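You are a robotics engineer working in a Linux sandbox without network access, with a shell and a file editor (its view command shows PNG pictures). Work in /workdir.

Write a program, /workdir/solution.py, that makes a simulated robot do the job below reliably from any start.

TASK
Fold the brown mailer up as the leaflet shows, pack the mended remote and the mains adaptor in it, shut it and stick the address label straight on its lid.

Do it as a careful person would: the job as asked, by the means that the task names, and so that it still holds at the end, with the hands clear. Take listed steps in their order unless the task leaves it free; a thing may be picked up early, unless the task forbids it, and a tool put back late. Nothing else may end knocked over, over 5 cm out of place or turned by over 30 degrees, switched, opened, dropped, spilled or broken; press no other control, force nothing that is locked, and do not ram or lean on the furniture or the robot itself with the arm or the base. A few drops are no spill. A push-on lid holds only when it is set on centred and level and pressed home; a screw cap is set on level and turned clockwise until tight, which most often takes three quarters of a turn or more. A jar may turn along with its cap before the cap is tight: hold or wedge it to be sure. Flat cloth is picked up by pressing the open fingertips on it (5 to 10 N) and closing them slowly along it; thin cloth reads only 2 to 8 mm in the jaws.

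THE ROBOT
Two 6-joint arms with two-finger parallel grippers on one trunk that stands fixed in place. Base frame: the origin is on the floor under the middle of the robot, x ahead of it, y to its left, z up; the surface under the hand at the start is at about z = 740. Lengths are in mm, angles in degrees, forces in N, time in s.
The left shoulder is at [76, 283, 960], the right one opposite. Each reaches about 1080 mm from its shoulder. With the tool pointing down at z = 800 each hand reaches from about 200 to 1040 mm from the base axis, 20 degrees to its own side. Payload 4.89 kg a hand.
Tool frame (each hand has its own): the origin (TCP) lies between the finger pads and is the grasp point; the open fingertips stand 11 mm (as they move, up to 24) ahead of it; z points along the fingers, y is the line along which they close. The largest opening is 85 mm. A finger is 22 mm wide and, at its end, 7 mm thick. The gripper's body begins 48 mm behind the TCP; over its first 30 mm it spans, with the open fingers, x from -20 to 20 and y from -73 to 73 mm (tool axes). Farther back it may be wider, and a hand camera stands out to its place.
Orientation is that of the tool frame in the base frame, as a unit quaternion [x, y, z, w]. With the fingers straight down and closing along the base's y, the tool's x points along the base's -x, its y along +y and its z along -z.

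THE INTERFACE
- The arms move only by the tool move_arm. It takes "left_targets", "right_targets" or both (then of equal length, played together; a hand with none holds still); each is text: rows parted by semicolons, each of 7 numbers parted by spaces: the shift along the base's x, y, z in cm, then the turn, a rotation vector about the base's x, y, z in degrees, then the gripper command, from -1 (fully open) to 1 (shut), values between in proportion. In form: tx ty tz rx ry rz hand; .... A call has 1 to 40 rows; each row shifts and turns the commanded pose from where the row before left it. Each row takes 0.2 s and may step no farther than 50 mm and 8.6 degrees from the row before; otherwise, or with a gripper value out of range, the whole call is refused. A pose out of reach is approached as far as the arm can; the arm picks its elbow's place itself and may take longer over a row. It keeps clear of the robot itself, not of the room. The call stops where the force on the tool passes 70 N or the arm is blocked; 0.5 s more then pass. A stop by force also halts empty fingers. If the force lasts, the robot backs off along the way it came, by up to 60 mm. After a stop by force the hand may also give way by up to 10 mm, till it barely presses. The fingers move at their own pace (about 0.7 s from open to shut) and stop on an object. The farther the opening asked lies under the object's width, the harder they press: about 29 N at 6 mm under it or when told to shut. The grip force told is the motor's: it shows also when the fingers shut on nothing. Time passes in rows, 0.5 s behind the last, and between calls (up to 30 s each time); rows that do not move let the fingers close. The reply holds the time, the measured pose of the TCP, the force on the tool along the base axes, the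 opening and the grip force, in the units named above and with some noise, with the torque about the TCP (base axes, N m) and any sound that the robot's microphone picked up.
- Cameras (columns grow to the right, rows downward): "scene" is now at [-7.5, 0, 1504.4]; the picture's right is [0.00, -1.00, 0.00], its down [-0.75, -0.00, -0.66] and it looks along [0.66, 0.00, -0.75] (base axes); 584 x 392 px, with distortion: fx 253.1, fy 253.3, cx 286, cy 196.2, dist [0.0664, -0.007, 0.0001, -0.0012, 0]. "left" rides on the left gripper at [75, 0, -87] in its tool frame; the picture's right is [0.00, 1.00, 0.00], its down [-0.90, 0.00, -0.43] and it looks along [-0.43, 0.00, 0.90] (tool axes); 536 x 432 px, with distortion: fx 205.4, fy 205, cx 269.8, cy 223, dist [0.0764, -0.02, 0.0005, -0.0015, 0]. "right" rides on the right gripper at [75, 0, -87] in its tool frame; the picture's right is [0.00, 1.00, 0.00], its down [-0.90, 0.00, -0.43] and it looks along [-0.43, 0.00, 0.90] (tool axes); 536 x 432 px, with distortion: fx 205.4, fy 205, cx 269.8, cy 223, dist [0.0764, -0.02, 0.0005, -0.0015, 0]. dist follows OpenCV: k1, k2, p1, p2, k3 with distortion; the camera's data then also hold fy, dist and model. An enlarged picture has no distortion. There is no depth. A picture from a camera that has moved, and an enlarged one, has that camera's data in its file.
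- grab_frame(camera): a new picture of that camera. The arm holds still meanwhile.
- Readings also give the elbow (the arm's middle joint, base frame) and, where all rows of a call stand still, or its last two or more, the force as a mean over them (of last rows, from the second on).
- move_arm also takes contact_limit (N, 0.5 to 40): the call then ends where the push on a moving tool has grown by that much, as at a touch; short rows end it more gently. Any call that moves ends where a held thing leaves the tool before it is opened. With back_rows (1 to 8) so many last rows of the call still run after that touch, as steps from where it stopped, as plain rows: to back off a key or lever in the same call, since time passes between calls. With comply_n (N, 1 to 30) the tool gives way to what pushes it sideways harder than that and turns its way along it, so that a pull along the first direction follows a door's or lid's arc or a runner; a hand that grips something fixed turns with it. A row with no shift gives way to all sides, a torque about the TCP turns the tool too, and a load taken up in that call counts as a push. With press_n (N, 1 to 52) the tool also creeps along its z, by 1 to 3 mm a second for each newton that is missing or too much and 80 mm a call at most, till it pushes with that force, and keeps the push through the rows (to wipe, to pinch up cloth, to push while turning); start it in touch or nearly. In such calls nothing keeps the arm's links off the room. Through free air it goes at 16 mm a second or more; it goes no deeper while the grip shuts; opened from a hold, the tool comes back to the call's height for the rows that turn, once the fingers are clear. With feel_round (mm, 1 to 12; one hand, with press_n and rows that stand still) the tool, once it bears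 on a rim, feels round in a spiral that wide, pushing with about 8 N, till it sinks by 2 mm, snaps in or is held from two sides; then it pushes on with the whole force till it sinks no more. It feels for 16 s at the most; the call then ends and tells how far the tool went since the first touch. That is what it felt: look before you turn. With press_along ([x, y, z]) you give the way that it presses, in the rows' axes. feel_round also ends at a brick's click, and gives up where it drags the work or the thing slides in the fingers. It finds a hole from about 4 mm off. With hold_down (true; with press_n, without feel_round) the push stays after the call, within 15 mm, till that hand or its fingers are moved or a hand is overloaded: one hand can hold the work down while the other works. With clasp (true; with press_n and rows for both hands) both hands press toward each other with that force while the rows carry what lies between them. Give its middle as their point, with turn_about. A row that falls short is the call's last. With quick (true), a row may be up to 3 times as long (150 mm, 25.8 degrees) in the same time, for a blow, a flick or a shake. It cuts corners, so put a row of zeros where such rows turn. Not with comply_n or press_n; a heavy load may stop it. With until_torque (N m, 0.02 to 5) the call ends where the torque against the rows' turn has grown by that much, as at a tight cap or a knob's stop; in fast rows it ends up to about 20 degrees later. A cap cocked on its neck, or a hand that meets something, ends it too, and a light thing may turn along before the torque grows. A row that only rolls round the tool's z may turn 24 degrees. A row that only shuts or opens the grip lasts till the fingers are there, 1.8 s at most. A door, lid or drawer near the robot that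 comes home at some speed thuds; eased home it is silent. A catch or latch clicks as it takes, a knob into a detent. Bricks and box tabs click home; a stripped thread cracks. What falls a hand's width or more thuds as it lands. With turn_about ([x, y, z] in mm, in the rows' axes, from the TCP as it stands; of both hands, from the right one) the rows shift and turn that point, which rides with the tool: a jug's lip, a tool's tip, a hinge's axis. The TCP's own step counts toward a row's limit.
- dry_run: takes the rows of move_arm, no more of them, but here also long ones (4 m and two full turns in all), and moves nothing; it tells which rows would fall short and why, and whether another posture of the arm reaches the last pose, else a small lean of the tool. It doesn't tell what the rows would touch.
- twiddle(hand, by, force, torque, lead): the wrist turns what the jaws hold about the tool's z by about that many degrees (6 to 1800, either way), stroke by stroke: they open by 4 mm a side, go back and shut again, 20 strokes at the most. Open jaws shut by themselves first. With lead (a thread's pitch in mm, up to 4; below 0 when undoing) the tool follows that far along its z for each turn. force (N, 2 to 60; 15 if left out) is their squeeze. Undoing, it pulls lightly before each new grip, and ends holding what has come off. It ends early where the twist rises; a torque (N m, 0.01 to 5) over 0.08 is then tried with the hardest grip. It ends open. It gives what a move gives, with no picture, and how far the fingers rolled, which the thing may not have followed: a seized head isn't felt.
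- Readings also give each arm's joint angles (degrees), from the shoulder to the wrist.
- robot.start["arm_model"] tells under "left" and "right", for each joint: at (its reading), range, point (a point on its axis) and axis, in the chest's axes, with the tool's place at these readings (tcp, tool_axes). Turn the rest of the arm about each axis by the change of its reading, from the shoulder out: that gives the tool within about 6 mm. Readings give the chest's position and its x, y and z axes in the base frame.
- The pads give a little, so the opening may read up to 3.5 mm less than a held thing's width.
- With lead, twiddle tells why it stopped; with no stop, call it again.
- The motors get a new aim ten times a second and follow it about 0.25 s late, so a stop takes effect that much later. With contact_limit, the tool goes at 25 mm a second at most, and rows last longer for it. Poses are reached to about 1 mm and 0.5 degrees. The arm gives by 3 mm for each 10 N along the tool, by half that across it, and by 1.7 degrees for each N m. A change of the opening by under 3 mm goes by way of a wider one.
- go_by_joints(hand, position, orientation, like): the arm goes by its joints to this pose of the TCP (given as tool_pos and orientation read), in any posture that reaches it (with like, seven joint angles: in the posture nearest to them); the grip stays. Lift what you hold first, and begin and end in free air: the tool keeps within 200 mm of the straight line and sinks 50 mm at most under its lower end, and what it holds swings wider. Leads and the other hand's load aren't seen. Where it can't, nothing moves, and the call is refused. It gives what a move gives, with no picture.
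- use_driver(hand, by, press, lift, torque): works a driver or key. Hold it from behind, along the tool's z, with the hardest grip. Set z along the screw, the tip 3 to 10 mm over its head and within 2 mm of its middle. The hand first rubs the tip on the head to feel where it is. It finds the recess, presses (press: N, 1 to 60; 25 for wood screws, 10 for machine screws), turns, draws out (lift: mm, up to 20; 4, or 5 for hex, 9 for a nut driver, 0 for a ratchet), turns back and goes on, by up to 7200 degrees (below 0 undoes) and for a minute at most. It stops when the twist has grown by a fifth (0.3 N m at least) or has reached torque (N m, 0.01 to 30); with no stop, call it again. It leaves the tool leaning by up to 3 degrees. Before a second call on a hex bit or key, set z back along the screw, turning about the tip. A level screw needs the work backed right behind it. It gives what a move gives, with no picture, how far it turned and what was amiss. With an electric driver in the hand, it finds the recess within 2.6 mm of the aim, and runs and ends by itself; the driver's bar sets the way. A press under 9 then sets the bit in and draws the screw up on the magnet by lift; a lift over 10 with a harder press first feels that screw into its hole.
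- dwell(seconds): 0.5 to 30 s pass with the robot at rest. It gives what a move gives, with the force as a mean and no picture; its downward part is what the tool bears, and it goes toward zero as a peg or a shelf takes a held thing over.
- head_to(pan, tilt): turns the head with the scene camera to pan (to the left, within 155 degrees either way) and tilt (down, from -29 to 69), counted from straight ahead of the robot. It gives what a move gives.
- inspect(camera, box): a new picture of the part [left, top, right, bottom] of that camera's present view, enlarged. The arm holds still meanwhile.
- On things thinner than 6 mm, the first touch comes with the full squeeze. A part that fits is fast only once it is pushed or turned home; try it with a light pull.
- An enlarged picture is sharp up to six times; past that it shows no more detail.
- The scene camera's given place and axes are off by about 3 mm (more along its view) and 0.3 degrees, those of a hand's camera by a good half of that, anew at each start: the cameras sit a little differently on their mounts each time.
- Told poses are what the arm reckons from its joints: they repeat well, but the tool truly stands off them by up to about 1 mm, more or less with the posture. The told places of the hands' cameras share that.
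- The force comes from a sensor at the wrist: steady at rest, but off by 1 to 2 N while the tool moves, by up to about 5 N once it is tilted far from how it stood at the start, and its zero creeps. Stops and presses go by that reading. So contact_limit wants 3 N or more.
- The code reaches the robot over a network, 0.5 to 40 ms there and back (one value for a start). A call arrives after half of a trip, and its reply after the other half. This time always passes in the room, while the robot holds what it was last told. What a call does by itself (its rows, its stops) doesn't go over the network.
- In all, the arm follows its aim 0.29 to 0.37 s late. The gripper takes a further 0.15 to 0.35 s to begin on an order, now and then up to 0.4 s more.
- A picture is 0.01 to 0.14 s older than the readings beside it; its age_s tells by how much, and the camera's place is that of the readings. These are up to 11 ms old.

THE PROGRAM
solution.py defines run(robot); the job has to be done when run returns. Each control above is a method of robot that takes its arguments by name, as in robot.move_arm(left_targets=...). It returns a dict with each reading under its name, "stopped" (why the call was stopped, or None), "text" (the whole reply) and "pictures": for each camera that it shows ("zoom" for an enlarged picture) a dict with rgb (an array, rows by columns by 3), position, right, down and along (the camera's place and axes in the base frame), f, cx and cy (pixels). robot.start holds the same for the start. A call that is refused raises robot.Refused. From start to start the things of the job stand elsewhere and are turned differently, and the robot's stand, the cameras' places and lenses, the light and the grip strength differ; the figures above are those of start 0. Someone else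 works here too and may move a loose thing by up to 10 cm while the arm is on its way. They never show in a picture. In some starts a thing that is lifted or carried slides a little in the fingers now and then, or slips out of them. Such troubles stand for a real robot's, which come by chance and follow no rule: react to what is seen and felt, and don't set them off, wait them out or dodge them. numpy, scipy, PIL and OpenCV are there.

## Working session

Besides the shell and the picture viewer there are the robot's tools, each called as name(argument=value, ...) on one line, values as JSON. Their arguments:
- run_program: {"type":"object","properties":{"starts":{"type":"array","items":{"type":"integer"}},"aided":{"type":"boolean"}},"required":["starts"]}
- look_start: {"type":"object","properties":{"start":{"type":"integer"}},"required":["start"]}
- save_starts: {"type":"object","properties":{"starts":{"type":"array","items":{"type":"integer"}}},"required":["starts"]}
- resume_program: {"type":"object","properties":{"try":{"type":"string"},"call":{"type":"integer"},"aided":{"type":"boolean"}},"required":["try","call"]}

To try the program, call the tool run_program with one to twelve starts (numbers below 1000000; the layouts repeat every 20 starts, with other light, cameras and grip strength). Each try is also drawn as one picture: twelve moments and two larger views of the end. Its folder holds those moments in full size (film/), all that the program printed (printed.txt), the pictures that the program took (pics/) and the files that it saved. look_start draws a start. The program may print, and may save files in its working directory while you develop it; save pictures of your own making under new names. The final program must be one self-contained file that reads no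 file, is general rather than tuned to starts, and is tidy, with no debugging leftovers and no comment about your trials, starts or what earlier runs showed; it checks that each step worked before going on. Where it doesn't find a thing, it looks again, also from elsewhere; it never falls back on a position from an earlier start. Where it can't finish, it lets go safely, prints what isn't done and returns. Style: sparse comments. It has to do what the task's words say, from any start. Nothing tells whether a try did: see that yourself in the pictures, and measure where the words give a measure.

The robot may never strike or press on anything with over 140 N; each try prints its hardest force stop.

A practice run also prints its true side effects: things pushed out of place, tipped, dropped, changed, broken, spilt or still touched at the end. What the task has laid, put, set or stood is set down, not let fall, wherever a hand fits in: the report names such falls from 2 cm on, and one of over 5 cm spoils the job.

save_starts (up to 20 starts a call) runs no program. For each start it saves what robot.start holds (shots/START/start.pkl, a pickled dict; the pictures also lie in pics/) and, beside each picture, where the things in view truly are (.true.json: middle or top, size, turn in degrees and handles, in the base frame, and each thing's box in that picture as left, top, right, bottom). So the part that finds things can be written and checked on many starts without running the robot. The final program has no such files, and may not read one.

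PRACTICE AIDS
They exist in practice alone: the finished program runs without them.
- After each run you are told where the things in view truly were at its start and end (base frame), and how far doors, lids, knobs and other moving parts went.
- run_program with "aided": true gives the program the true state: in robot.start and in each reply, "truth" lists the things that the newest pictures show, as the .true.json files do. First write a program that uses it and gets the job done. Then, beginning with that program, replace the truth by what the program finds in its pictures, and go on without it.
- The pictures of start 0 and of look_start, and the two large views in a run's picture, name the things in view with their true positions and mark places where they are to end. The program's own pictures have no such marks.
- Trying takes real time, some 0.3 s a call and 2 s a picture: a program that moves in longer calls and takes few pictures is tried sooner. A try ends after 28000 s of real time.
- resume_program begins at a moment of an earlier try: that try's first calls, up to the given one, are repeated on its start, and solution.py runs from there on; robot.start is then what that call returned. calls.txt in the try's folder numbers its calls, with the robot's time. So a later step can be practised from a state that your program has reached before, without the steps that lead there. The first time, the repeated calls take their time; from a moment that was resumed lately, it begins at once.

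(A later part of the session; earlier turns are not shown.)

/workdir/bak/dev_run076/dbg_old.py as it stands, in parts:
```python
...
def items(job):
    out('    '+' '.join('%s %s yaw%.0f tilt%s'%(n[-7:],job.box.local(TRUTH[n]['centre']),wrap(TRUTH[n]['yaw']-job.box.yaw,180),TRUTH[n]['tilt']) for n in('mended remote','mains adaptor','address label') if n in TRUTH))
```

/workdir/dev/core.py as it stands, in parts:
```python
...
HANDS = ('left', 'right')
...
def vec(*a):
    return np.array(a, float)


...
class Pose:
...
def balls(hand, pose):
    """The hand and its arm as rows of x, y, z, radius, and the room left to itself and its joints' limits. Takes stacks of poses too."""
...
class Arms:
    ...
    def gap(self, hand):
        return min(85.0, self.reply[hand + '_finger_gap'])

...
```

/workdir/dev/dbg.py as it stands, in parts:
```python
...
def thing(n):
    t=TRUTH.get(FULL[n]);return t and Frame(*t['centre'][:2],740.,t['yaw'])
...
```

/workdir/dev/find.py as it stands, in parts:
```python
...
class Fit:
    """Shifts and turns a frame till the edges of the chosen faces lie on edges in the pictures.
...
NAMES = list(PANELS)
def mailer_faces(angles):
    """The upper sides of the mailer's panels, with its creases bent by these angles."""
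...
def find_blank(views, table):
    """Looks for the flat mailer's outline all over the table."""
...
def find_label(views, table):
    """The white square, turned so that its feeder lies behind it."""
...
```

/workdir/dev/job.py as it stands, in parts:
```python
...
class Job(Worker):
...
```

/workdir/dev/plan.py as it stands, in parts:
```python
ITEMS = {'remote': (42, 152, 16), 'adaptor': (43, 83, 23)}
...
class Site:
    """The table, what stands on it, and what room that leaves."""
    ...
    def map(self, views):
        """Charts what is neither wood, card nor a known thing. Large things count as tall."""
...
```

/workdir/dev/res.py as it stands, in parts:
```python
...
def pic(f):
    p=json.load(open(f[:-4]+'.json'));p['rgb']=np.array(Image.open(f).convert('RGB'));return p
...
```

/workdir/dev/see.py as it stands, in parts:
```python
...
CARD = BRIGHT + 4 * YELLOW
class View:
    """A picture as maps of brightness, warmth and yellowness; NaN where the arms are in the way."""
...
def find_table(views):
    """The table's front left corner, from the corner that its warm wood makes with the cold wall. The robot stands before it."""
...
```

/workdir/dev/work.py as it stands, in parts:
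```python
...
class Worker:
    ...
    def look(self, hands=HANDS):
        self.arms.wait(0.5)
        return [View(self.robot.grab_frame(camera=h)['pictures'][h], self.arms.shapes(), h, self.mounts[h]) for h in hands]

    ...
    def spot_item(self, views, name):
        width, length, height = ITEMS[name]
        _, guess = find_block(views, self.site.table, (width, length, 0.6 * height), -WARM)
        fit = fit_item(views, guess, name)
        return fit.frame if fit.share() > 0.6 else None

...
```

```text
truly, parts that move: brown mailer left inner wall turns from 90 (shut) to 0 (open) degrees: 0 at the start, 0 to 110.8 on the way, 94.4 at the end; brown mailer left wall top turns from 90 (shut) to 0 (open) degrees: 0 at the start, -0.1 to 94 on the way, 85 at the end; brown mailer right front ear turns from 90 (shut) to 0 (open) degrees: -0 at the start, -24 to 149.8 on the way, 89.5 at the end; brown mailer left outer wall turns from 90 (shut) to 0 (open) degrees: -0 at the start, -0 to 90.4 on the way, 89.6 at the end; brown mailer left front ear turns from 90 (shut) to 0 (open) degrees: -0 at the start, -24 to 150.6 on the way, 89.5 at the end; brown mailer front wall turns from 90 (shut) to 0 (open) degrees: 0 at the start, 0 to 145.1 on the way, 85.1 at the end; brown mailer left back ear turns from 90 (shut) to 0 (open) degrees: 0 at the start, -53.3 to 150.7 on the way, 89.5 at the end; brown mailer right outer wall turns from 90 (shut) to 0 (open) degrees: -0 at the start, -0.1 to 90.2 on the way, 89.6 at the end

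start 212: the program ran to its end; ended at 1215 s after 642 calls; force stops 0; side effects: none; picture: runs/079_start212/film.png
truly, at the start (base frame, mm): brown mailer middle [386.0, -367.0, 741.0], turned -58.0 degrees; mended remote middle [326.0, -78.0, 748.0], turned -120.0 degrees; brown mailer inside top [389.0, -365.0, 743.0], turned -58.0 degrees; mains adaptor middle [548.0, -78.0, 751.0], turned 77.0 degrees; address label middle [438.0, -739.0, 815.0], turned -87.0 degrees; brown mailer left lid wing middle [479.0, -174.0, 741.0], turned to 0.0 degrees (shut 90.0, open 0.0); brown mailer right front ear middle [375.0, -519.0, 741.0], turned to -0.0 degrees (shut 90.0, open 0.0); brown mailer front wall middle [308.0, -415.0, 741.0], turned to 0.0 degrees (shut 90.0, open 0.0); brown mailer left back ear middle [396.0, -214.0, 741.0], turned to 0.0 degrees (shut 90.0, open 0.0); brown mailer right outer wall middle [457.0, -480.0, 741.0], turned to -0.0 degrees (shut 90.0, open 0.0); brown mailer right wall top middle [476.0, -510.0, 741.0], turned to 0.0 degrees (shut 90.0, open 0.0); brown mailer right inner wall middle [495.0, -540.0, 741.0], turned to 0.0 degrees (shut 90.0, open 0.0); brown mailer lid middle [539.0, -270.0, 741.0], turned to -0.0 degrees (shut 90.0, open 0.0); brown mailer tuck flap middle [612.0, -224.0, 741.0], turned to -0.0 degrees (shut 90.0, open 0.0); brown mailer left inner wall middle [277.0, -194.0, 741.0], turned to 0.0 degrees (shut 90.0, open 0.0); brown mailer left wall top middle [296.0, -223.0, 741.0], turned to 0.0 degrees (shut 90.0, open 0.0)
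truly, at the end (base frame, mm): address label middle [427.0, -234.0, 806.0], turned -152.0 degrees; brown mailer left wall top middle [527.0, -179.0, 806.0], turned to 91.4 degrees (shut 90.0, open 0.0); brown mailer lid middle [441.0, -226.0, 804.0], turned to 91.2 degrees (shut 90.0, open 0.0); brown mailer left front ear middle [510.0, -148.0, 775.0], turned to 89.5 degrees (shut 90.0, open 0.0); brown mailer front wall middle [412.0, -172.0, 774.0], turned to 85.8 degrees (shut 90.0, open 0.0); brown mailer tuck flap middle [414.0, -176.0, 773.0], turned to 88.4 degrees (shut 90.0, open 0.0); brown mailer right wall top middle [356.0, -273.0, 807.0], turned to 85.4 degrees (shut 90.0, open 0.0); brown mailer left inner wall middle [524.0, -180.0, 774.0], turned to 88.0 degrees (shut 90.0, open 0.0); brown mailer left outer wall middle [530.0, -177.0, 774.0], turned to 89.6 degrees (shut 90.0, open 0.0); brown mailer back wall middle [469.0, -277.0, 774.0], turned to 91.1 degrees (shut 90.0, open 0.0); brown mailer right lid wing middle [363.0, -269.0, 780.0], turned to 89.7 degrees (shut 90.0, open 0.0); brown mailer right inner wall middle [359.0, -271.0, 775.0], turned to 94.0 degrees (shut 90.0, open 0.0); brown mailer right outer wall middle [353.0, -274.0, 774.0], turned to 89.6 degrees (shut 90.0, open 0.0); brown mailer right front ear middle [339.0, -242.0, 775.0], turned to 89.5 degrees (shut 90.0, open 0.0); label feeder middle [475.0, -737.0, 777.0], turned -87.0 degrees
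truly, parts that move: brown mailer left lid wing turns from 90 (shut) to 0 (open) degrees: 0 at the start, 0 to 159.4 on the way, 93.2 at the end; brown mailer right front ear turns from 90 (shut) to 0 (open) degrees: -0 at the start, -22.7 to 150.2 on the way, 89.5 at the end; brown mailer front wall turns from 90 (shut) to 0 (open) degrees: 0 at the start, 0 to 144.7 on the way, 85.8 at the end; brown mailer left back ear turns from 90 (shut) to 0 (open) degrees: 0 at the start, -57.2 to 149.7 on the way, 89.5 at the end; brown mailer right outer wall turns from 90 (shut) to 0 (open) degrees: -0 at the start, -0 to 90 on the way, 89.6 at the end; brown mailer right wall top turns from 90 (shut) to 0 (open) degrees: 0 at the start, 0 to 86.7 on the way, 85.4 at the end; brown mailer right inner wall turns from 90 (shut) to 0 (open) degrees: 0 at the start, 0 to 110.5 on the way, 94 at the end; brown mailer lid turns from 90 (shut) to 0 (open) degrees: -0 at the start, -106.9 to 91.2 on the way, 91.2 at the end

start 213: the program ran to its end; ended at 1338 s after 710 calls; force stops 0; side effects: none; picture: runs/079_start213/film.png
truly, at the start (base frame, mm): brown mailer middle [363.0, -377.0, 741.0], turned -59.0 degrees; mended remote middle [424.0, -71.0, 748.0], turned -133.0 degrees; brown mailer inside top [367.0, -375.0, 743.0], turned -59.0 degrees; mains adaptor middle [621.0, -112.0, 751.0], turned 135.0 degrees; address label middle [431.0, -730.0, 815.0], turned -55.0 degrees; label feeder middle [461.0, -709.0, 777.0], turned -55.0 degrees; brown mailer right inner wall middle [469.0, -553.0, 741.0], turned to 0.0 degrees (shut 90.0, open 0.0); brown mailer right wall top middle [451.0, -522.0, 741.0], turned to 0.0 degrees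 (shut 90.0, open 0.0); brown mailer right outer wall middle [432.0, -492.0, 741.0], turned to -0.0 degrees (shut 90.0, open 0.0); brown mailer right front ear middle [350.0, -530.0, 741.0], turned to -0.0 degrees (shut 90.0, open 0.0); leaflet middle [682.0, -758.0, 882.0], turned -83.0 degrees; brown mailer right back ear middle [504.0, -437.0, 741.0], turned to 0.0 degrees (shut 90.0, open 0.0); mast strap middle [505.0, -880.0, 747.0], turned 0.0 degrees; brown mailer left lid wing middle [460.0, -186.0, 741.0], turned to 0.0 degrees (shut 90.0, open 0.0); brown mailer right lid wing middle [578.0, -381.0, 741.0], turned to 0.0 degrees (shut 90.0, open 0.0); mast saddle middle [355.0, -880.0, 748.0], turned 0.0 degrees
truly, at the end (base frame, mm): address label middle [435.0, -232.0, 806.0], turned -150.0 degrees; brown mailer left wall top middle [534.0, -173.0, 807.0], turned to 90.2 degrees (shut 90.0, open 0.0); brown mailer lid middle [450.0, -222.0, 804.0], turned to 91.1 degrees (shut 90.0, open 0.0); brown mailer left front ear middle [517.0, -143.0, 775.0], turned to 89.5 degrees (shut 90.0, open 0.0); brown mailer front wall middle [419.0, -168.0, 774.0], turned to 85.7 degrees (shut 90.0, open 0.0); brown mailer tuck flap middle [422.0, -173.0, 773.0], turned to 88.4 degrees (shut 90.0, open 0.0); brown mailer left inner wall middle [531.0, -175.0, 774.0], turned to 89.2 degrees (shut 90.0, open 0.0); brown mailer left outer wall middle [537.0, -171.0, 774.0], turned to 89.6 degrees (shut 90.0, open 0.0); brown mailer right wall top middle [365.0, -270.0, 807.0], turned to 86.3 degrees (shut 90.0, open 0.0); brown mailer back wall middle [479.0, -272.0, 774.0], turned to 91.2 degrees (shut 90.0, open 0.0); brown mailer right lid wing middle [372.0,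 -267.0, 780.0], turned to 89.9 degrees (shut 90.0, open 0.0); brown mailer right inner wall middle [368.0, -268.0, 775.0], turned to 93.0 degrees (shut 90.0, open 0.0); brown mailer right outer wall middle [362.0, -272.0, 774.0], turned to 89.6 degrees (shut 90.0, open 0.0); brown mailer right front ear middle [348.0, -240.0, 775.0], turned to 89.5 degrees (shut 90.0, open 0.0); label feeder middle [461.0, -709.0, 777.0], turned -55.0 degrees
truly, parts that move: brown mailer right inner wall turns from 90 (shut) to 0 (open) degrees: 0 at the start, -0.1 to 111 on the way, 93 at the end; brown mailer right wall top turns from 90 (shut) to 0 (open) degrees: 0 at the start, 0 to 92.9 on the way, 86.3 at the end; brown mailer right outer wall turns from 90 (shut) to 0 (open) degrees: -0 at the start, -0 to 90 on the way, 89.6 at the end; brown mailer right front ear turns from 90 (shut) to 0 (open) degrees: -0 at the start, -20.6 to 150.6 on the way, 89.5 at the end; brown mailer right back ear turns from 90 (shut) to 0 (open) degrees: 0 at the start, -63 to 150.6 on the way, 89.5 at the end; brown mailer left lid wing turns from 90 (shut) to 0 (open) degrees: 0 at the start, 0 to 160.3 on the way, 89.7 at the end; brown mailer right lid wing turns from 90 (shut) to 0 (open) degrees: 0 at the start, 0 to 160.3 on the way, 89.9 at the end; brown mailer left back ear turns from 90 (shut) to 0 (open) degrees: 0 at the start, -63 to 149.9 on the way, 89.5 at the end
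Trying again to crease the right wing: the adaptor slipped out.
Trying again to shut the lid: the tuck flap did not go in.
Trying again to shut the lid: the card does not stay as it was folded.

start 215: the program ran to its end; ended at 1237 s after 665 calls; force stops 0; side effects: none; picture: runs/079_start215/film.png
truly, at the start (base frame, mm): brown mailer middle [643.0, -144.0, 741.0], turned -46.0 degrees; mended remote middle [427.0, 112.0, 748.0], turned -20.0 degrees; brown mailer inside top [646.0, -141.0, 743.0], turned -46.0 degrees; mains adaptor middle [676.0, 231.0, 751.0], turned -2.0 degrees; address label middle [879.0, -406.0, 815.0], turned -14.0 degrees; brown mailer left inner wall middle [501.0, 3.0, 741.0], turned to 0.0 degrees (shut 90.0, open 0.0); brown mailer left back ear middle [622.0, 8.0, 741.0], turned to 0.0 degrees (shut 90.0, open 0.0); brown mailer right front ear middle [664.0, -295.0, 741.0], turned to -0.0 degrees (shut 90.0, open 0.0); brown mailer left wall top middle [526.0, -22.0, 741.0], turned to 0.0 degrees (shut 90.0, open 0.0); brown mailer left lid wing middle [695.0, 64.0, 741.0], turned to 0.0 degrees (shut 90.0, open 0.0); brown mailer left outer wall middle [551.0, -48.0, 741.0], turned to -0.0 degrees (shut 90.0, open 0.0); brown mailer front wall middle [578.0, -207.0, 741.0], turned to 0.0 degrees (shut 90.0, open 0.0); brown mailer right outer wall middle [736.0, -240.0, 741.0], turned to -0.0 degrees (shut 90.0, open 0.0); brown mailer right wall top middle [761.0, -266.0, 741.0], turned to 0.0 degrees (shut 90.0, open 0.0); brown mailer right inner wall middle [785.0, -291.0, 741.0], turned to 0.0 degrees (shut 90.0, open 0.0); brown mailer left front ear middle [492.0, -117.0, 741.0],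 turned to -0.0 degrees (shut 90.0, open 0.0)
truly, at the end (base frame, mm): brown mailer middle [564.0, -19.0, 741.0], turned -75.0 degrees; address label middle [575.0, -34.0, 806.0], turned -76.0 degrees; brown mailer left wall top middle [539.0, 76.0, 807.0], turned to 85.2 degrees (shut 90.0, open 0.0); brown mailer right wall top middle [589.0, -113.0, 807.0], turned to 85.3 degrees (shut 90.0, open 0.0); brown mailer lid middle [568.0, -18.0, 804.0], turned to 94.9 degrees (shut 90.0, open 0.0); brown mailer left front ear middle [504.0, 66.0, 775.0], turned to 89.5 degrees (shut 90.0, open 0.0); brown mailer left inner wall middle [540.0, 72.0, 775.0], turned to 94.1 degrees (shut 90.0, open 0.0); brown mailer left outer wall middle [538.0, 79.0, 774.0], turned to 89.6 degrees (shut 90.0, open 0.0); brown mailer right lid wing middle [592.0, -104.0, 780.0], turned to 90.9 degrees (shut 90.0, open 0.0); brown mailer right inner wall middle [588.0, -110.0, 775.0], turned to 94.1 degrees (shut 90.0, open 0.0); brown mailer right outer wall middle [590.0, -117.0, 774.0], turned to 89.6 degrees (shut 90.0, open 0.0); brown mailer back wall middle [622.0, -3.0, 774.0], turned to 87.4 degrees (shut 90.0, open 0.0); brown mailer tuck flap middle [512.0, -33.0, 773.0], turned to 84.2 degrees (shut 90.0, open 0.0); brown mailer front wall middle [504.0, -35.0, 774.0], turned to 84.7 degrees (shut 90.0, open 0.0); brown mailer right front ear middle [555.0, -122.0, 775.0], turned to 89.5 degrees (shut 90.0, open 0.0); label feeder middle [888.0, -370.0, 777.0], turned -14.0 degrees
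truly, parts that move: brown mailer left inner wall turns from 90 (shut) to 0 (open) degrees: 0 at the start, 0 to 110.1 on the way, 94.1 at the end; brown mailer left back ear turns from 90 (shut) to 0 (open) degrees: 0 at the start, -61.5 to 150.2 on the way, 89.5 at the end; brown mailer right front ear turns from 90 (shut) to 0 (open) degrees: -0 at the start, -22 to 150.1 on the way, 89.5 at the end; brown mailer left wall top turns from 90 (shut) to 0 (open) degrees: 0 at the start, -0.4 to 92.9 on the way, 85.2 at the end; brown mailer left lid wing turns from 90 (shut) to 0 (open) degrees: 0 at the start, 0 to 160.5 on the way, 94.1 at the end; brown mailer left outer wall turns from 90 (shut) to 0 (open) degrees: -0 at the start, -0.1 to 90.4 on the way, 89.6 at the end; brown mailer front wall turns from 90 (shut) to 0 (open) degrees: 0 at the start, 0 to 144.4 on the way, 84.7 at the end; brown mailer right outer wall turns from 90 (shut) to 0 (open) degrees: -0 at the start, -0 to 90.4 on the way, 89.6 at the end
Trying again to crease the right wing: the remote is not where it was.

start 218: the program ran to its end; ended at 1173 s after 640 calls; force stops 0; side effects: none; picture: runs/079_start218/film.png
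truly, at the start (base frame, mm): brown mailer middle [618.0, 110.0, 741.0], turned -149.0 degrees; mended remote middle [401.0, 235.0, 748.0], turned -52.0 degrees; brown mailer inside top [620.0, 107.0, 743.0], turned -149.0 degrees; mains adaptor middle [593.0, 347.0, 751.0], turned -45.0 degrees; address label middle [817.0, -290.0, 815.0], turned -76.0 degrees; brown mailer right lid wing middle [613.0, -104.0, 741.0], turned to 0.0 degrees (shut 90.0, open 0.0); brown mailer lid middle [711.0, -45.0, 741.0], turned to -0.0 degrees (shut 90.0, open 0.0); brown mailer tuck flap middle [755.0, -120.0, 741.0], turned to -0.0 degrees (shut 90.0, open 0.0); brown mailer right back ear middle [558.0, -30.0, 741.0], turned to 0.0 degrees (shut 90.0, open 0.0); brown mailer back wall middle [665.0, 32.0, 741.0], turned to -0.0 degrees (shut 90.0, open 0.0); brown mailer left lid wing middle [808.0, 12.0, 741.0], turned to 0.0 degrees (shut 90.0, open 0.0); brown mailer left front ear middle [678.0, 251.0, 741.0], turned to -0.0 degrees (shut 90.0, open 0.0); brown mailer front wall middle [571.0, 189.0, 741.0], turned to 0.0 degrees (shut 90.0, open 0.0); brown mailer right outer wall middle [503.0, 42.0, 741.0], turned to -0.0 degrees (shut 90.0, open 0.0); label feeder middle [853.0, -282.0, 777.0], turned -76.0 degrees; brown mailer right wall top middle [472.0, 24.0, 741.0], turned to -0.0 degrees (shut 90.0, open 0.0)
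truly, at the end (base frame, mm): address label middle [563.0, 39.0, 806.0], turned -103.0 degrees; brown mailer left wall top middle [590.0, 153.0, 807.0], turned to 86.0 degrees (shut 90.0, open 0.0); brown mailer lid middle [568.0, 58.0, 804.0], turned to 91.1 degrees (shut 90.0, open 0.0); brown mailer left front ear middle [556.0, 161.0, 774.0], turned to 89.5 degrees (shut 90.0, open 0.0); brown mailer front wall middle [508.0, 72.0, 774.0], turned to 86.0 degrees (shut 90.0, open 0.0); brown mailer tuck flap middle [512.0, 71.0, 773.0], turned to 88.4 degrees (shut 90.0, open 0.0); brown mailer left inner wall middle [589.0, 149.0, 775.0], turned to 93.4 degrees (shut 90.0, open 0.0); brown mailer right wall top middle [545.0, -37.0, 807.0], turned to 85.2 degrees (shut 90.0, open 0.0); brown mailer left outer wall middle [591.0, 156.0, 774.0], turned to 89.6 degrees (shut 90.0, open 0.0); brown mailer back wall middle [624.0, 44.0, 774.0], turned to 91.2 degrees (shut 90.0, open 0.0); brown mailer right lid wing middle [547.0, -30.0, 780.0], turned to 90.0 degrees (shut 90.0, open 0.0); brown mailer right inner wall middle [545.0, -34.0, 775.0], turned to 94.1 degrees (shut 90.0, open 0.0); brown mailer right outer wall middle [544.0, -41.0, 774.0], turned to 89.6 degrees (shut 90.0, open 0.0); brown mailer right front ear middle [511.0, -29.0, 774.0], turned to 89.5 degrees (shut 90.0, open 0.0); label feeder middle [853.0, -282.0, 777.0], turned -76.0 degrees
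truly, parts that move: brown mailer right lid wing turns from 90 (shut) to 0 (open) degrees: 0 at the start, 0 to 160.1 on the way, 90 at the end; brown mailer lid turns from 90 (shut) to 0 (open) degrees: -0 at the start, -107.4 to 91.2 on the way, 91.1 at the end; brown mailer tuck flap turns from 90 (shut) to 0 (open) degrees: -0 at the start, -0 to 108.5 on the way, 88.4 at the end; brown mailer right back ear turns from 90 (shut) to 0 (open) degrees: 0 at the start, -61.9 to 150.6 on the way, 89.5 at the end; brown mailer back wall turns from 90 (shut) to 0 (open) degrees: -0 at the start, -0.1 to 156.1 on the way, 91.2 at the end; brown mailer left lid wing turns from 90 (shut) to 0 (open) degrees: 0 at the start, 0 to 160.5 on the way, 93.9 at the end; brown mailer left front ear turns from 90 (shut) to 0 (open) degrees: -0 at the start, -22.5 to 150.4 on the way, 89.5 at the end; brown mailer front wall turns from 90 (shut) to 0 (open) degrees: 0 at the start, 0 to 144.6 on the way, 86 at the end
```

View /workdir/runs/079_start200/film.png

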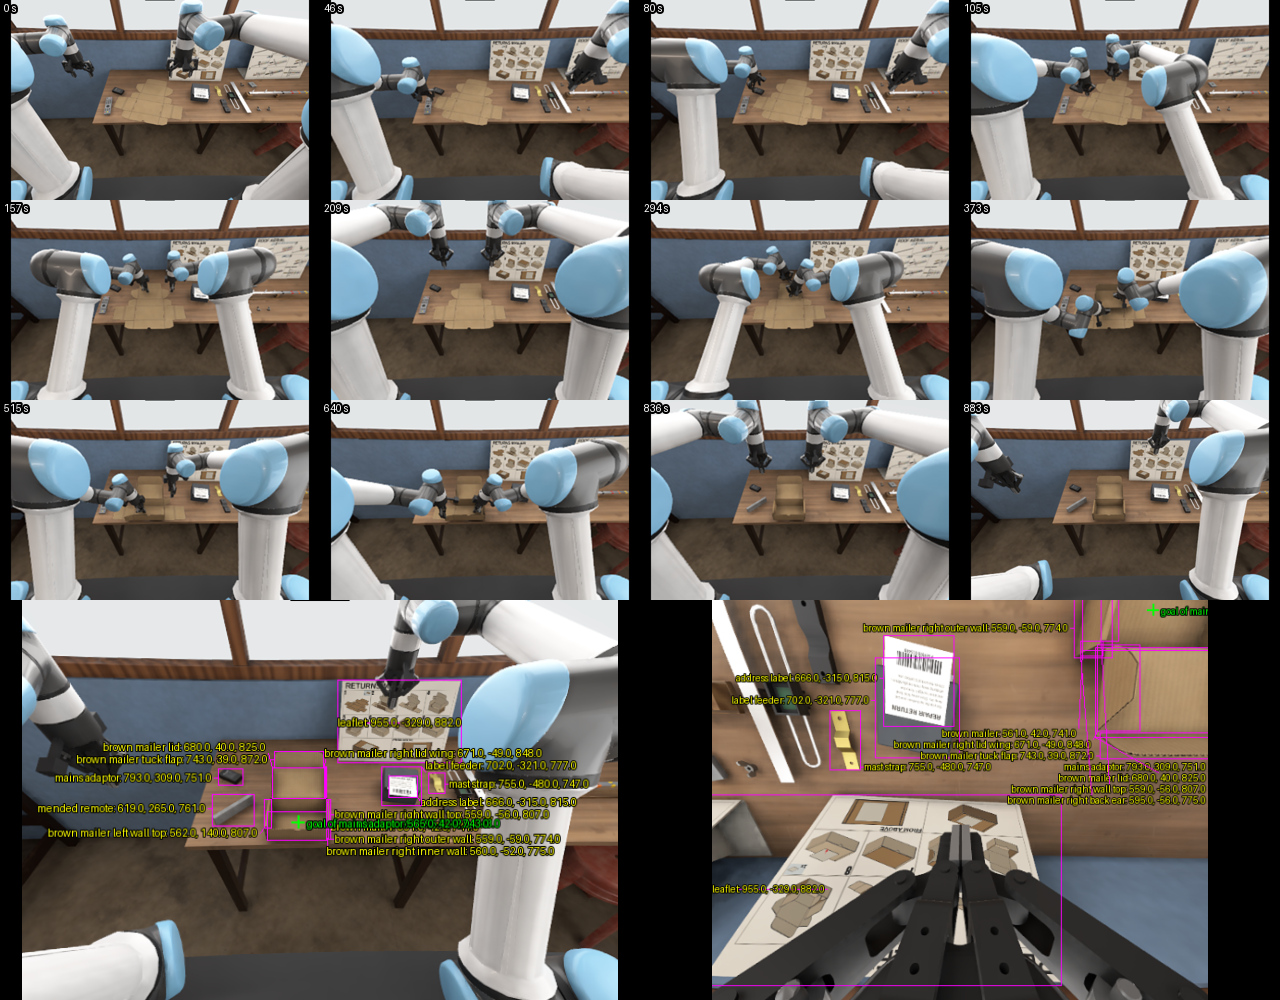

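View /workdir/runs/079_start201/film.png

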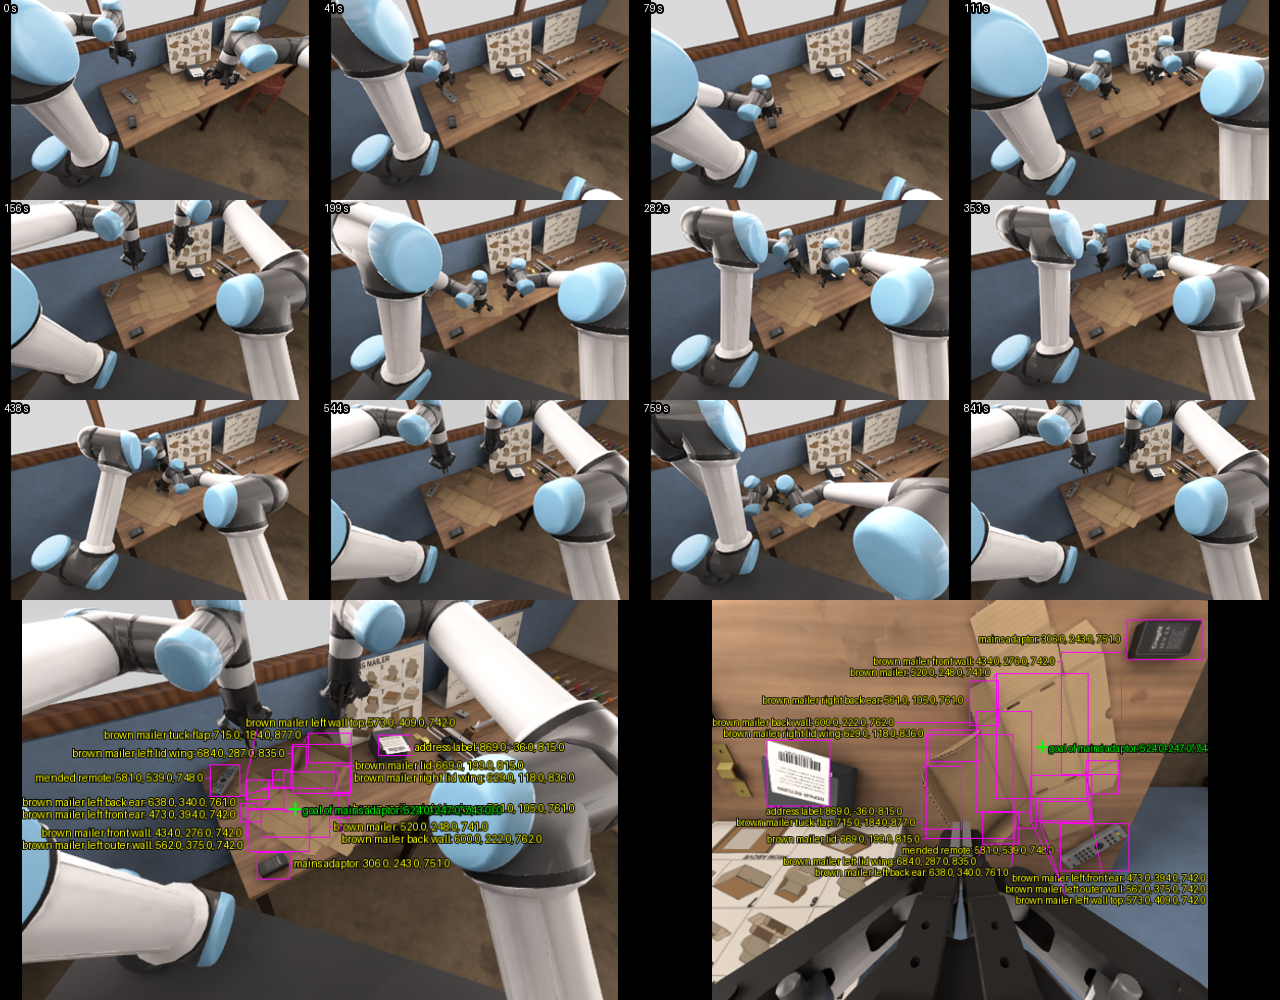

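```bash
cd /workdir; ls runs/079_start201/pics | head -80 | tr '\n' ' '; cut -c1-150 runs/079_start201/calls.txt | sed -n '1,3p;255,330p'
```

```text
000_left.json 000_left.png 000_right.json 000_right.png 000_scene.json 000_scene.png 006_left.json 006_left.png 007_right.json 007_right.png 011_left.json 011_left.png 012_right.json 012_right.png 019_left.json 019_left.png 023_left.json 023_left.png 031_left.json 031_left.png 047_left.json 047_left.png 052_left.json 052_left.png 059_left.json 059_left.png 075_left.json 075_left.png 076_right.json 076_right.png 095_left.json 095_left.png 096_right.json 096_right.png 101_left.json 101_left.png 102_right.json 102_right.png 125_left.json 125_left.png 126_right.json 126_right.png 130_left.json 130_left.png 131_right.json 131_right.png 153_left.json 153_left.png 154_right.json 154_right.png 159_left.json 159_left.png 160_right.json 160_right.png 181_left.json 181_left.png 182_right.json 182_right.png 186_left.json 186_left.png 187_right.json 187_right.png 204_left.json 204_left.png 205_right.json 205_right.png 210_left.json 210_left.png 211_right.json 211_right.png 220_right.json 220_right.png 242_left.json 242_left.png 243_right.json 243_right.png 248_left.json 248_left.png 249_right.json 249_right.png 1 4.1 s move_arm
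2 4.1 s dry_run
3 6.1 s move_arm
255 416.4 s move_arm
256 417.4 s move_arm
257 418.6 s move_arm
258 419.8 s move_arm
259 421.2 s move_arm
260 422.2 s dwell
261 422.2 s grab_frame
262 426.6 s move_arm
263 428.5 s move_arm
264 429.3 s move_arm
265 430.7 s move_arm
266 431.7 s move_arm
267 432.5 s move_arm
268 433.5 s move_arm
269 434.7 s move_arm
270 438.1 s move_arm
271 439.9 s move_arm
272 440.7 s move_arm
273 445.3 s move_arm
274 451.8 s dwell
275 455.0 s move_arm
276 456.4 s move_arm
277 457.7 s move_arm
278 457.8 s dry_run
279 457.8 s dry_run
280 465.8 s move_arm
281 466.8 s dwell
282 466.8 s grab_frame
283 466.9 s grab_frame
284 467.5 s dry_run
285 471.1 s move_arm
286 472.1 s dwell
287 472.1 s grab_frame
288 472.3 s grab_frame
289 473.8 s move_arm
290 474.5 s move_arm
291 478.1 s move_arm
292 478.9 s move_arm
293 479.9 s move_arm
294 480.9 s move_arm
295 481.9 s move_arm
296 483.3 s move_arm
297 484.3 s dwell
298 484.3 s grab_frame
299 488.8 s move_arm
300 490.4 s move_arm
301 494.0 s move_arm
302 497.5 s dwell
303 504.7 s move_arm
304 508.2 s dwell
305 516.8 s move_arm
306 518.0 s move_arm
307 525.5 s dwell
308 528.7 s move_arm
309 529.7 s dwell
310 531.8 s move_arm
311 533.1 s move_arm
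312 534.6 s move_arm
313 537.0 s move_arm
314 537.0 s dry_run
315 539.8 s move_arm
316 540.8 s dwell
317 540.8 s grab_frame
318 540.9 s grab_frame
319 541.6 s dry_run
320 542.4 s move_arm
321 543.4 s dwell
322 543.4 s grab_frame
323 543.5 s grab_frame
324 544.3 s dry_run
325 547.1 s move_arm
326 548.1 s dwell
327 548.1 s grab_frame
328 548.2 s grab_frame
329 550.5 s move_arm
330 557.8 s move_arm
```

```bash
cd /workdir/dev; cat mont.py res.py; ls ../runs/079_start201/pics/*.png | sed 's/.*\///' | tail -52 | tr '\n' ' '; cut -c1-60 ../runs/079_start201/calls.txt | sed -n '330,494p' | awk '{printf "%s:%s:%s ",$1,$2,substr($4,1,3)}'
```

```text
import sys,glob
from PIL import Image, ImageDraw
def mont(files,out,cols=3,scale=1.0):
    ims=[Image.open(f).convert('RGB') for f in files]
    w=int(max(i.size[0] for i in ims)*scale);h=int(max(i.size[1] for i in ims)*scale)
    rows=(len(ims)+cols-1)//cols
    W=Image.new('RGB',(w*cols,h*rows))
    for k,(i,f) in enumerate(zip(ims,files)):
        i=i.resize((int(i.size[0]*scale),int(i.size[1]*scale)),Image.LANCZOS)
        ImageDraw.Draw(i).text((3,3),f.split('/')[-1][:-4],fill=(255,255,0))
        W.paste(i,((k%cols)*w,(k//cols)*h))
    W.save(out,quality=88)
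if __name__=='__main__':
    cols=int(sys.argv[1]);scale=float(sys.argv[2])
    mont(sys.argv[3:],'/workdir/pics/m.jpg',cols,scale)

import json,glob
from PIL import Image
def pic(f):
    p=json.load(open(f[:-4]+'.json'));p['rgb']=np.array(Image.open(f).convert('RGB'));return p
def records(d):
    d='/workdir/runs/'+d;R=pickle.load(open(d+'/rec.pkl','rb'));F=sorted(glob.glob(d+'/pics/*.png'),key=lambda f:int(f.split('/')[-1].split('_')[0]))
    for r in R[::-1]:
        r['files']=[F.pop() for _ in r['pics']][::-1];assert all(h in f for (_,h),f in zip(r['pics'],r['files']))
    return R
def views_of(r,mounts=None):
    return [View(pic(f),r['shapes'],h,(mounts or r['mounts'])[h]) for f,(_,h) in zip(r['files'],r['pics'])]
def restore(robot,chain,holder=None):
    """chain: [(run folder, last call)], oldest first"""
    job=Job(robot);recs=[]
    for d,call in chain:
        recs+=[(d,r) for r in records(d) if r['pics'][-1][0]<=call]
    job.robot.n=call;r=recs[-1][1]
    job.site=site=Site(Frame(*r['table']),job.arms.balked);job.mounts=r['mounts'];job.angles=dict(r['angles'])
    TRUTH.update(recs[1][1]['truth']);site.label=thing('label');site.items={n:thing(n) for n in ITEMS}
    site.map([v for d,q in recs[:2] for v in views_of(q,job.mounts)])
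    TRUTH.update(r['truth']);ANG.update(r['ang']);job.box=thing('box');job.robot.see(robot.start)
    site.items={n:thing(n) for n in ITEMS if np.linalg.norm(thing(n).o-job.box.o)>70}
    for h in HANDS:
        if job.arms.gap(h)<5: job.arms.aim[h].gap=0
    if holder: job.holder=holder,job.arms.tip(holder)
    return job
def go_on(job,first):
    for step in job.steps()[first:]: job.attempt(*step)
def run(robot):
    try: test(robot)
    except Exception: out(traceback.format_exc()[-900:])
242_left.png 243_right.png 248_left.png 249_right.png 259_left.png 279_left.png 280_right.png 285_left.png 286_right.png 296_left.png 319_left.png 320_right.png 324_left.png 325_right.png 335_right.png 356_left.png 357_right.png 361_left.png 362_right.png 367_left.png 368_right.png 377_right.png 393_left.png 394_right.png 398_left.png 399_right.png 404_left.png 405_right.png 414_right.png 429_left.png 430_right.png 434_left.png 435_right.png 439_left.png 440_right.png 451_right.png 467_left.png 468_right.png 472_left.png 473_right.png 477_left.png 478_right.png 487_right.png 503_left.png 504_right.png 508_left.png 509_right.png 513_left.png 514_right.png 525_right.png 540_left.png 541_right.png 330:557.8:mov 331:558.6:mov 332:559.6:mov 333:560.8:mov 334:561.8:mov 335:563.1:mov 336:564.1:dwe 337:564.1:gra 338:567.2:mov 339:568.0:mov 340:569.5:mov 341:578.2:mov 342:585.7:dwe 343:588.9:mov 344:589.9:dwe 345:592.3:mov 346:594.5:mov 347:595.9:mov 348:598.4:mov 349:598.4:dry 350:601.2:mov 351:602.2:dwe 352:602.2:gra 353:602.3:gra 354:603.0:dry 355:603.8:mov 356:604.8:dwe 357:604.9:gra 358:605.0:gra 359:605.8:dry 360:608.6:mov 361:609.6:dwe 362:609.6:gra 363:609.7:gra 364:612.0:mov 365:619.2:mov 366:620.0:mov 367:621.0:mov 368:622.0:mov 369:623.0:mov 370:624.4:mov 371:625.4:dwe 372:625.4:gra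 373:628.3:mov 374:630.1:mov 375:638.7:mov 376:646.2:dwe 377:649.5:mov 378:650.5:dwe 379:652.5:mov 380:654.0:mov 381:655.4:mov 382:657.0:mov 383:657.0:dry 384:659.8:mov 385:660.8:dwe 386:660.8:gra 387:660.9:gra 388:661.6:dry 389:662.4:mov 390:663.4:dwe 391:663.4:gra 392:663.5:gra 393:664.0:dry 394:666.8:mov 395:667.8:dwe 396:667.8:gra 397:667.9:gra 398:670.7:mov 399:671.5:mov 400:679.3:mov 401:680.1:mov 402:681.1:mov 403:682.1:mov 404:683.1:mov 405:684.5:mov 406:685.5:dwe 407:685.5:gra 408:688.4:mov 409:689.2:mov 410:690.8:mov 411:699.2:mov 412:706.7:dwe 413:709.9:mov 414:710.9:dwe 415:713.2:mov 416:714.6:mov 417:716.0:mov 418:717.6:mov 419:717.6:dry 420:720.4:mov 421:721.4:dwe 422:721.4:gra 423:721.5:gra 424:722.2:dry 425:723.0:mov 426:724.0:dwe 427:724.0:gra 428:724.1:gra 429:724.7:dry 430:727.5:mov 431:728.5:dwe 432:728.5:gra 433:728.6:gra 434:730.9:mov 435:738.2:mov 436:739.0:mov 437:739.9:mov 438:741.1:mov 439:742.1:mov 440:743.5:mov 441:744.5:dwe 442:744.5:gra 443:747.5:mov 444:748.3:mov 445:750.1:mov 446:758.7:mov 447:766.2:dwe 448:769.4:mov 449:770.4:dwe 450:772.2:mov 451:773.6:mov 452:775.1:mov 453:776.6:mov 454:776.7:dry 455:779.5:mov 456:780.5:dwe 457:780.5:gra 458:780.5:gra 459:781.0:dry 460:781.8:mov 461:782.8:dwe 462:782.8:gra 463:782.9:gra 464:783.9:dry 465:786.7:mov 466:787.7:dwe 467:787.7:gra 468:787.8:gra 469:790.1:mov 470:790.9:mov 471:798.1:mov 472:798.9:mov 473:799.9:mov 474:800.9:mov 475:801.9:mov 476:803.3:mov 477:804.3:dwe 478:804.3:gra 479:807.4:mov 480:808.2:mov 481:809.8:mov 482:818.4:mov 483:825.9:dwe 484:829.1:mov 485:830.1:dwe 486:832.4:mov 487:833.9:mov 488:835.3:mov 489:836.9:mov 490:836.9:dry 491:839.9:mov 492:840.9:dwe 493:840.9:gra 494:841.0:gra 
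```

```bash
cd /workdir/runs/079_start201/pics; python3 /workdir/dev/mont.py 3 0.8 319_left.png 320_right.png 324_left.png 325_right.png 335_right.png 356_left.png 357_right.png 377_right.png 393_left.png
```

```text
(no output)
```

View /workdir/pics/m.jpg

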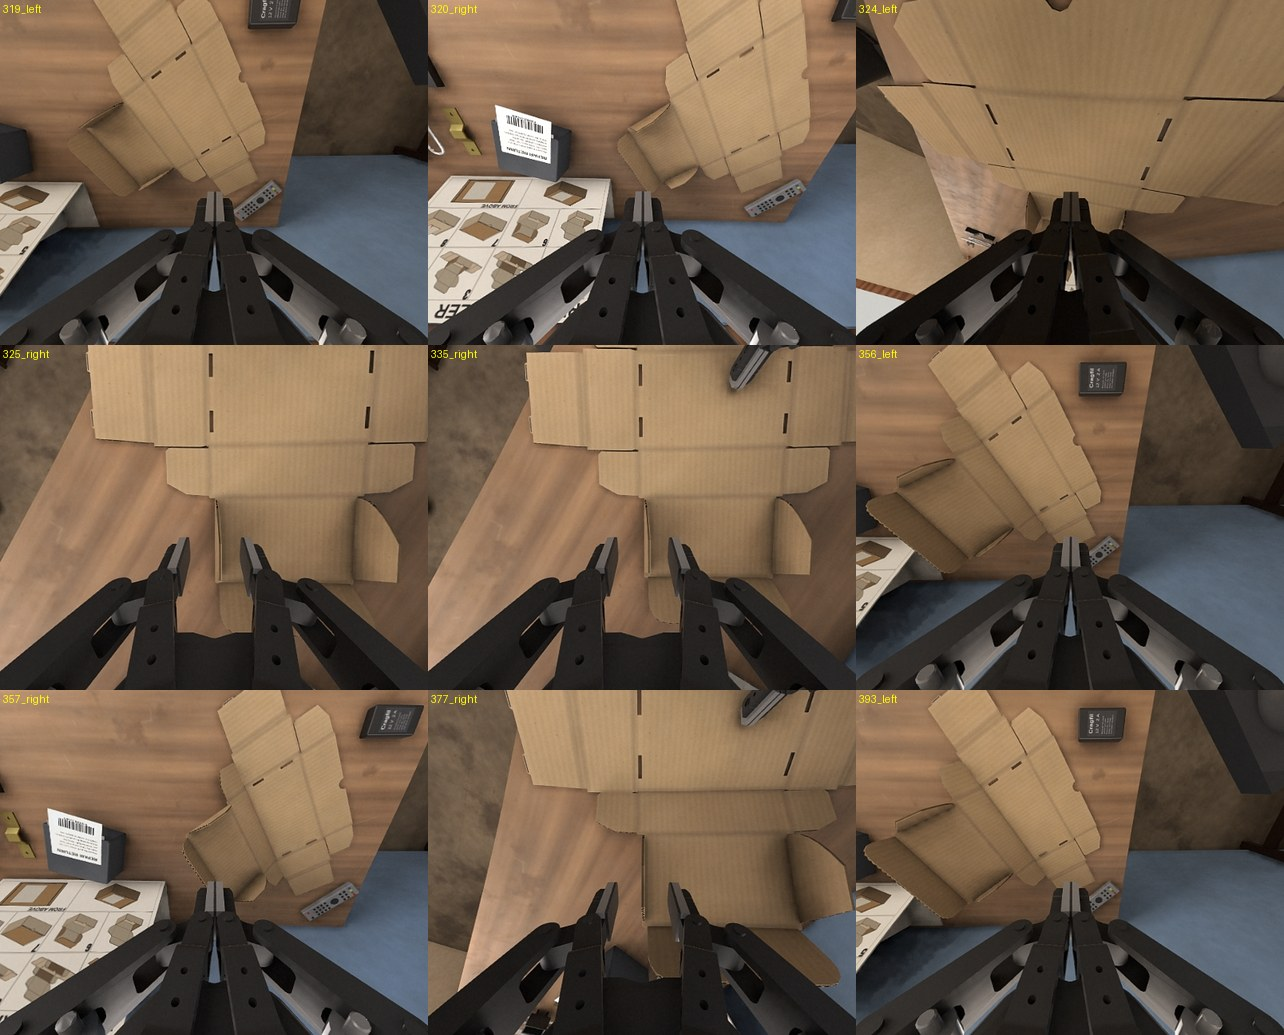

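```bash
cd /workdir/dev; cat >> res.py <<'E'
CAMAX=vec((0,1,0),(-0.9,0,-0.43),(-0.43,0,0.9));CAMAX/=np.linalg.norm(CAMAX,axis=1)[:,None]
def tool_of(p,gap=0):
    R=vec(p['right'],p['down'],p['along']).T@CAMAX;return Pose(vec(*p['position'])-R@vec(75,0,-87),R,gap)
def pics_of(d): return sorted(glob.glob('/workdir/runs/%s/pics/*.png'%d),key=lambda f:int(f.split('/')[-1].split('_')[0]))
def raw_views(files,mounts=None,gap=0):
    hs=[f[:-4].split('_')[-1] for f in files];P=[pic(f) for f in files]
    shapes=np.vstack([balls(h,tool_of(p,gap))[0] for h,p in zip(hs,P)])
    return [View(p,shapes,h,mounts[h] if mounts else np.zeros(6)) for h,p in zip(hs,P)]
def resurvey(job,d):
    F=[f for f in pics_of(d) if '/000_' not in f];views=raw_views(F[:2])+raw_views(F[2:4])
    table=find_table(views);job.site=site=Site(table,job.arms.balked)
    job.box=Fit(views,find_blank(views,table),mailer_faces({}),range(len(NAMES)),CARD,learn=True).frame;job.mounts={v.camera:v.mount for v in views}
    site.label,site.items=find_label(views,table),{n:job.spot_item(views,n) for n in ITEMS};site.map(views)
def restore2(robot,d,call,angles):
    job=Job(robot);job.robot.n=call;resurvey(job,d);job.angles=dict(angles)
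    for h in HANDS:
        if job.arms.gap(h)<5: job.arms.aim[h].gap=0
    job.look()
    job.box=thing('box') or job.box;job.site.items.update({n:thing(n) for n in ITEMS if thing(n)})
    return job
E
ls ../runs/079_start200/pics/*.png | sed 's/.*\///' | tail -16 | tr '\n' ' '; cut -c1-60 ../runs/079_start200/calls.txt | sed -n '420,467p' | awk '{printf "%s:%s:%s ",$1,$2,substr($4,1,3)}'; cd ../runs/079_start200/pics; python3 /workdir/dev/mont.py 3 0.8 $(ls *.png | tail -9)
```

```text
444_left.png 448_left.png 454_left.png 463_left.png 467_left.png 471_left.png 475_left.png 479_right.png 483_left.png 484_right.png 496_right.png 500_left.png 504_left.png 508_left.png 512_right.png 517_right.png 420:809.8:dry 421:811.5:mov 422:812.5:dwe 423:812.6:gra 424:814.1:dry 425:816.0:mov 426:817.0:dwe 427:817.0:gra 428:818.4:dry 429:821.9:mov 430:822.9:dwe 431:822.9:gra 432:824.2:dry 433:827.5:mov 434:828.5:dwe 435:828.5:gra 436:828.6:gra 437:836.4:dry 438:839.1:mov 439:846.0:mov 440:846.9:mov 441:848.8:mov 442:850.8:mov 443:852.5:mov 444:852.5:dry 445:855.6:mov 446:856.6:dwe 447:856.6:gra 448:858.2:dry 449:862.3:mov 450:863.3:dwe 451:863.3:gra 452:864.9:dry 453:866.6:mov 454:867.6:dwe 455:867.6:gra 456:869.2:dry 457:871.1:mov 458:872.2:dwe 459:872.2:gra 460:873.3:dry 461:877.6:mov 462:878.6:dwe 463:878.6:gra 464:879.8:dry 465:882.3:mov 466:883.3:dwe 467:883.3:gra 
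```

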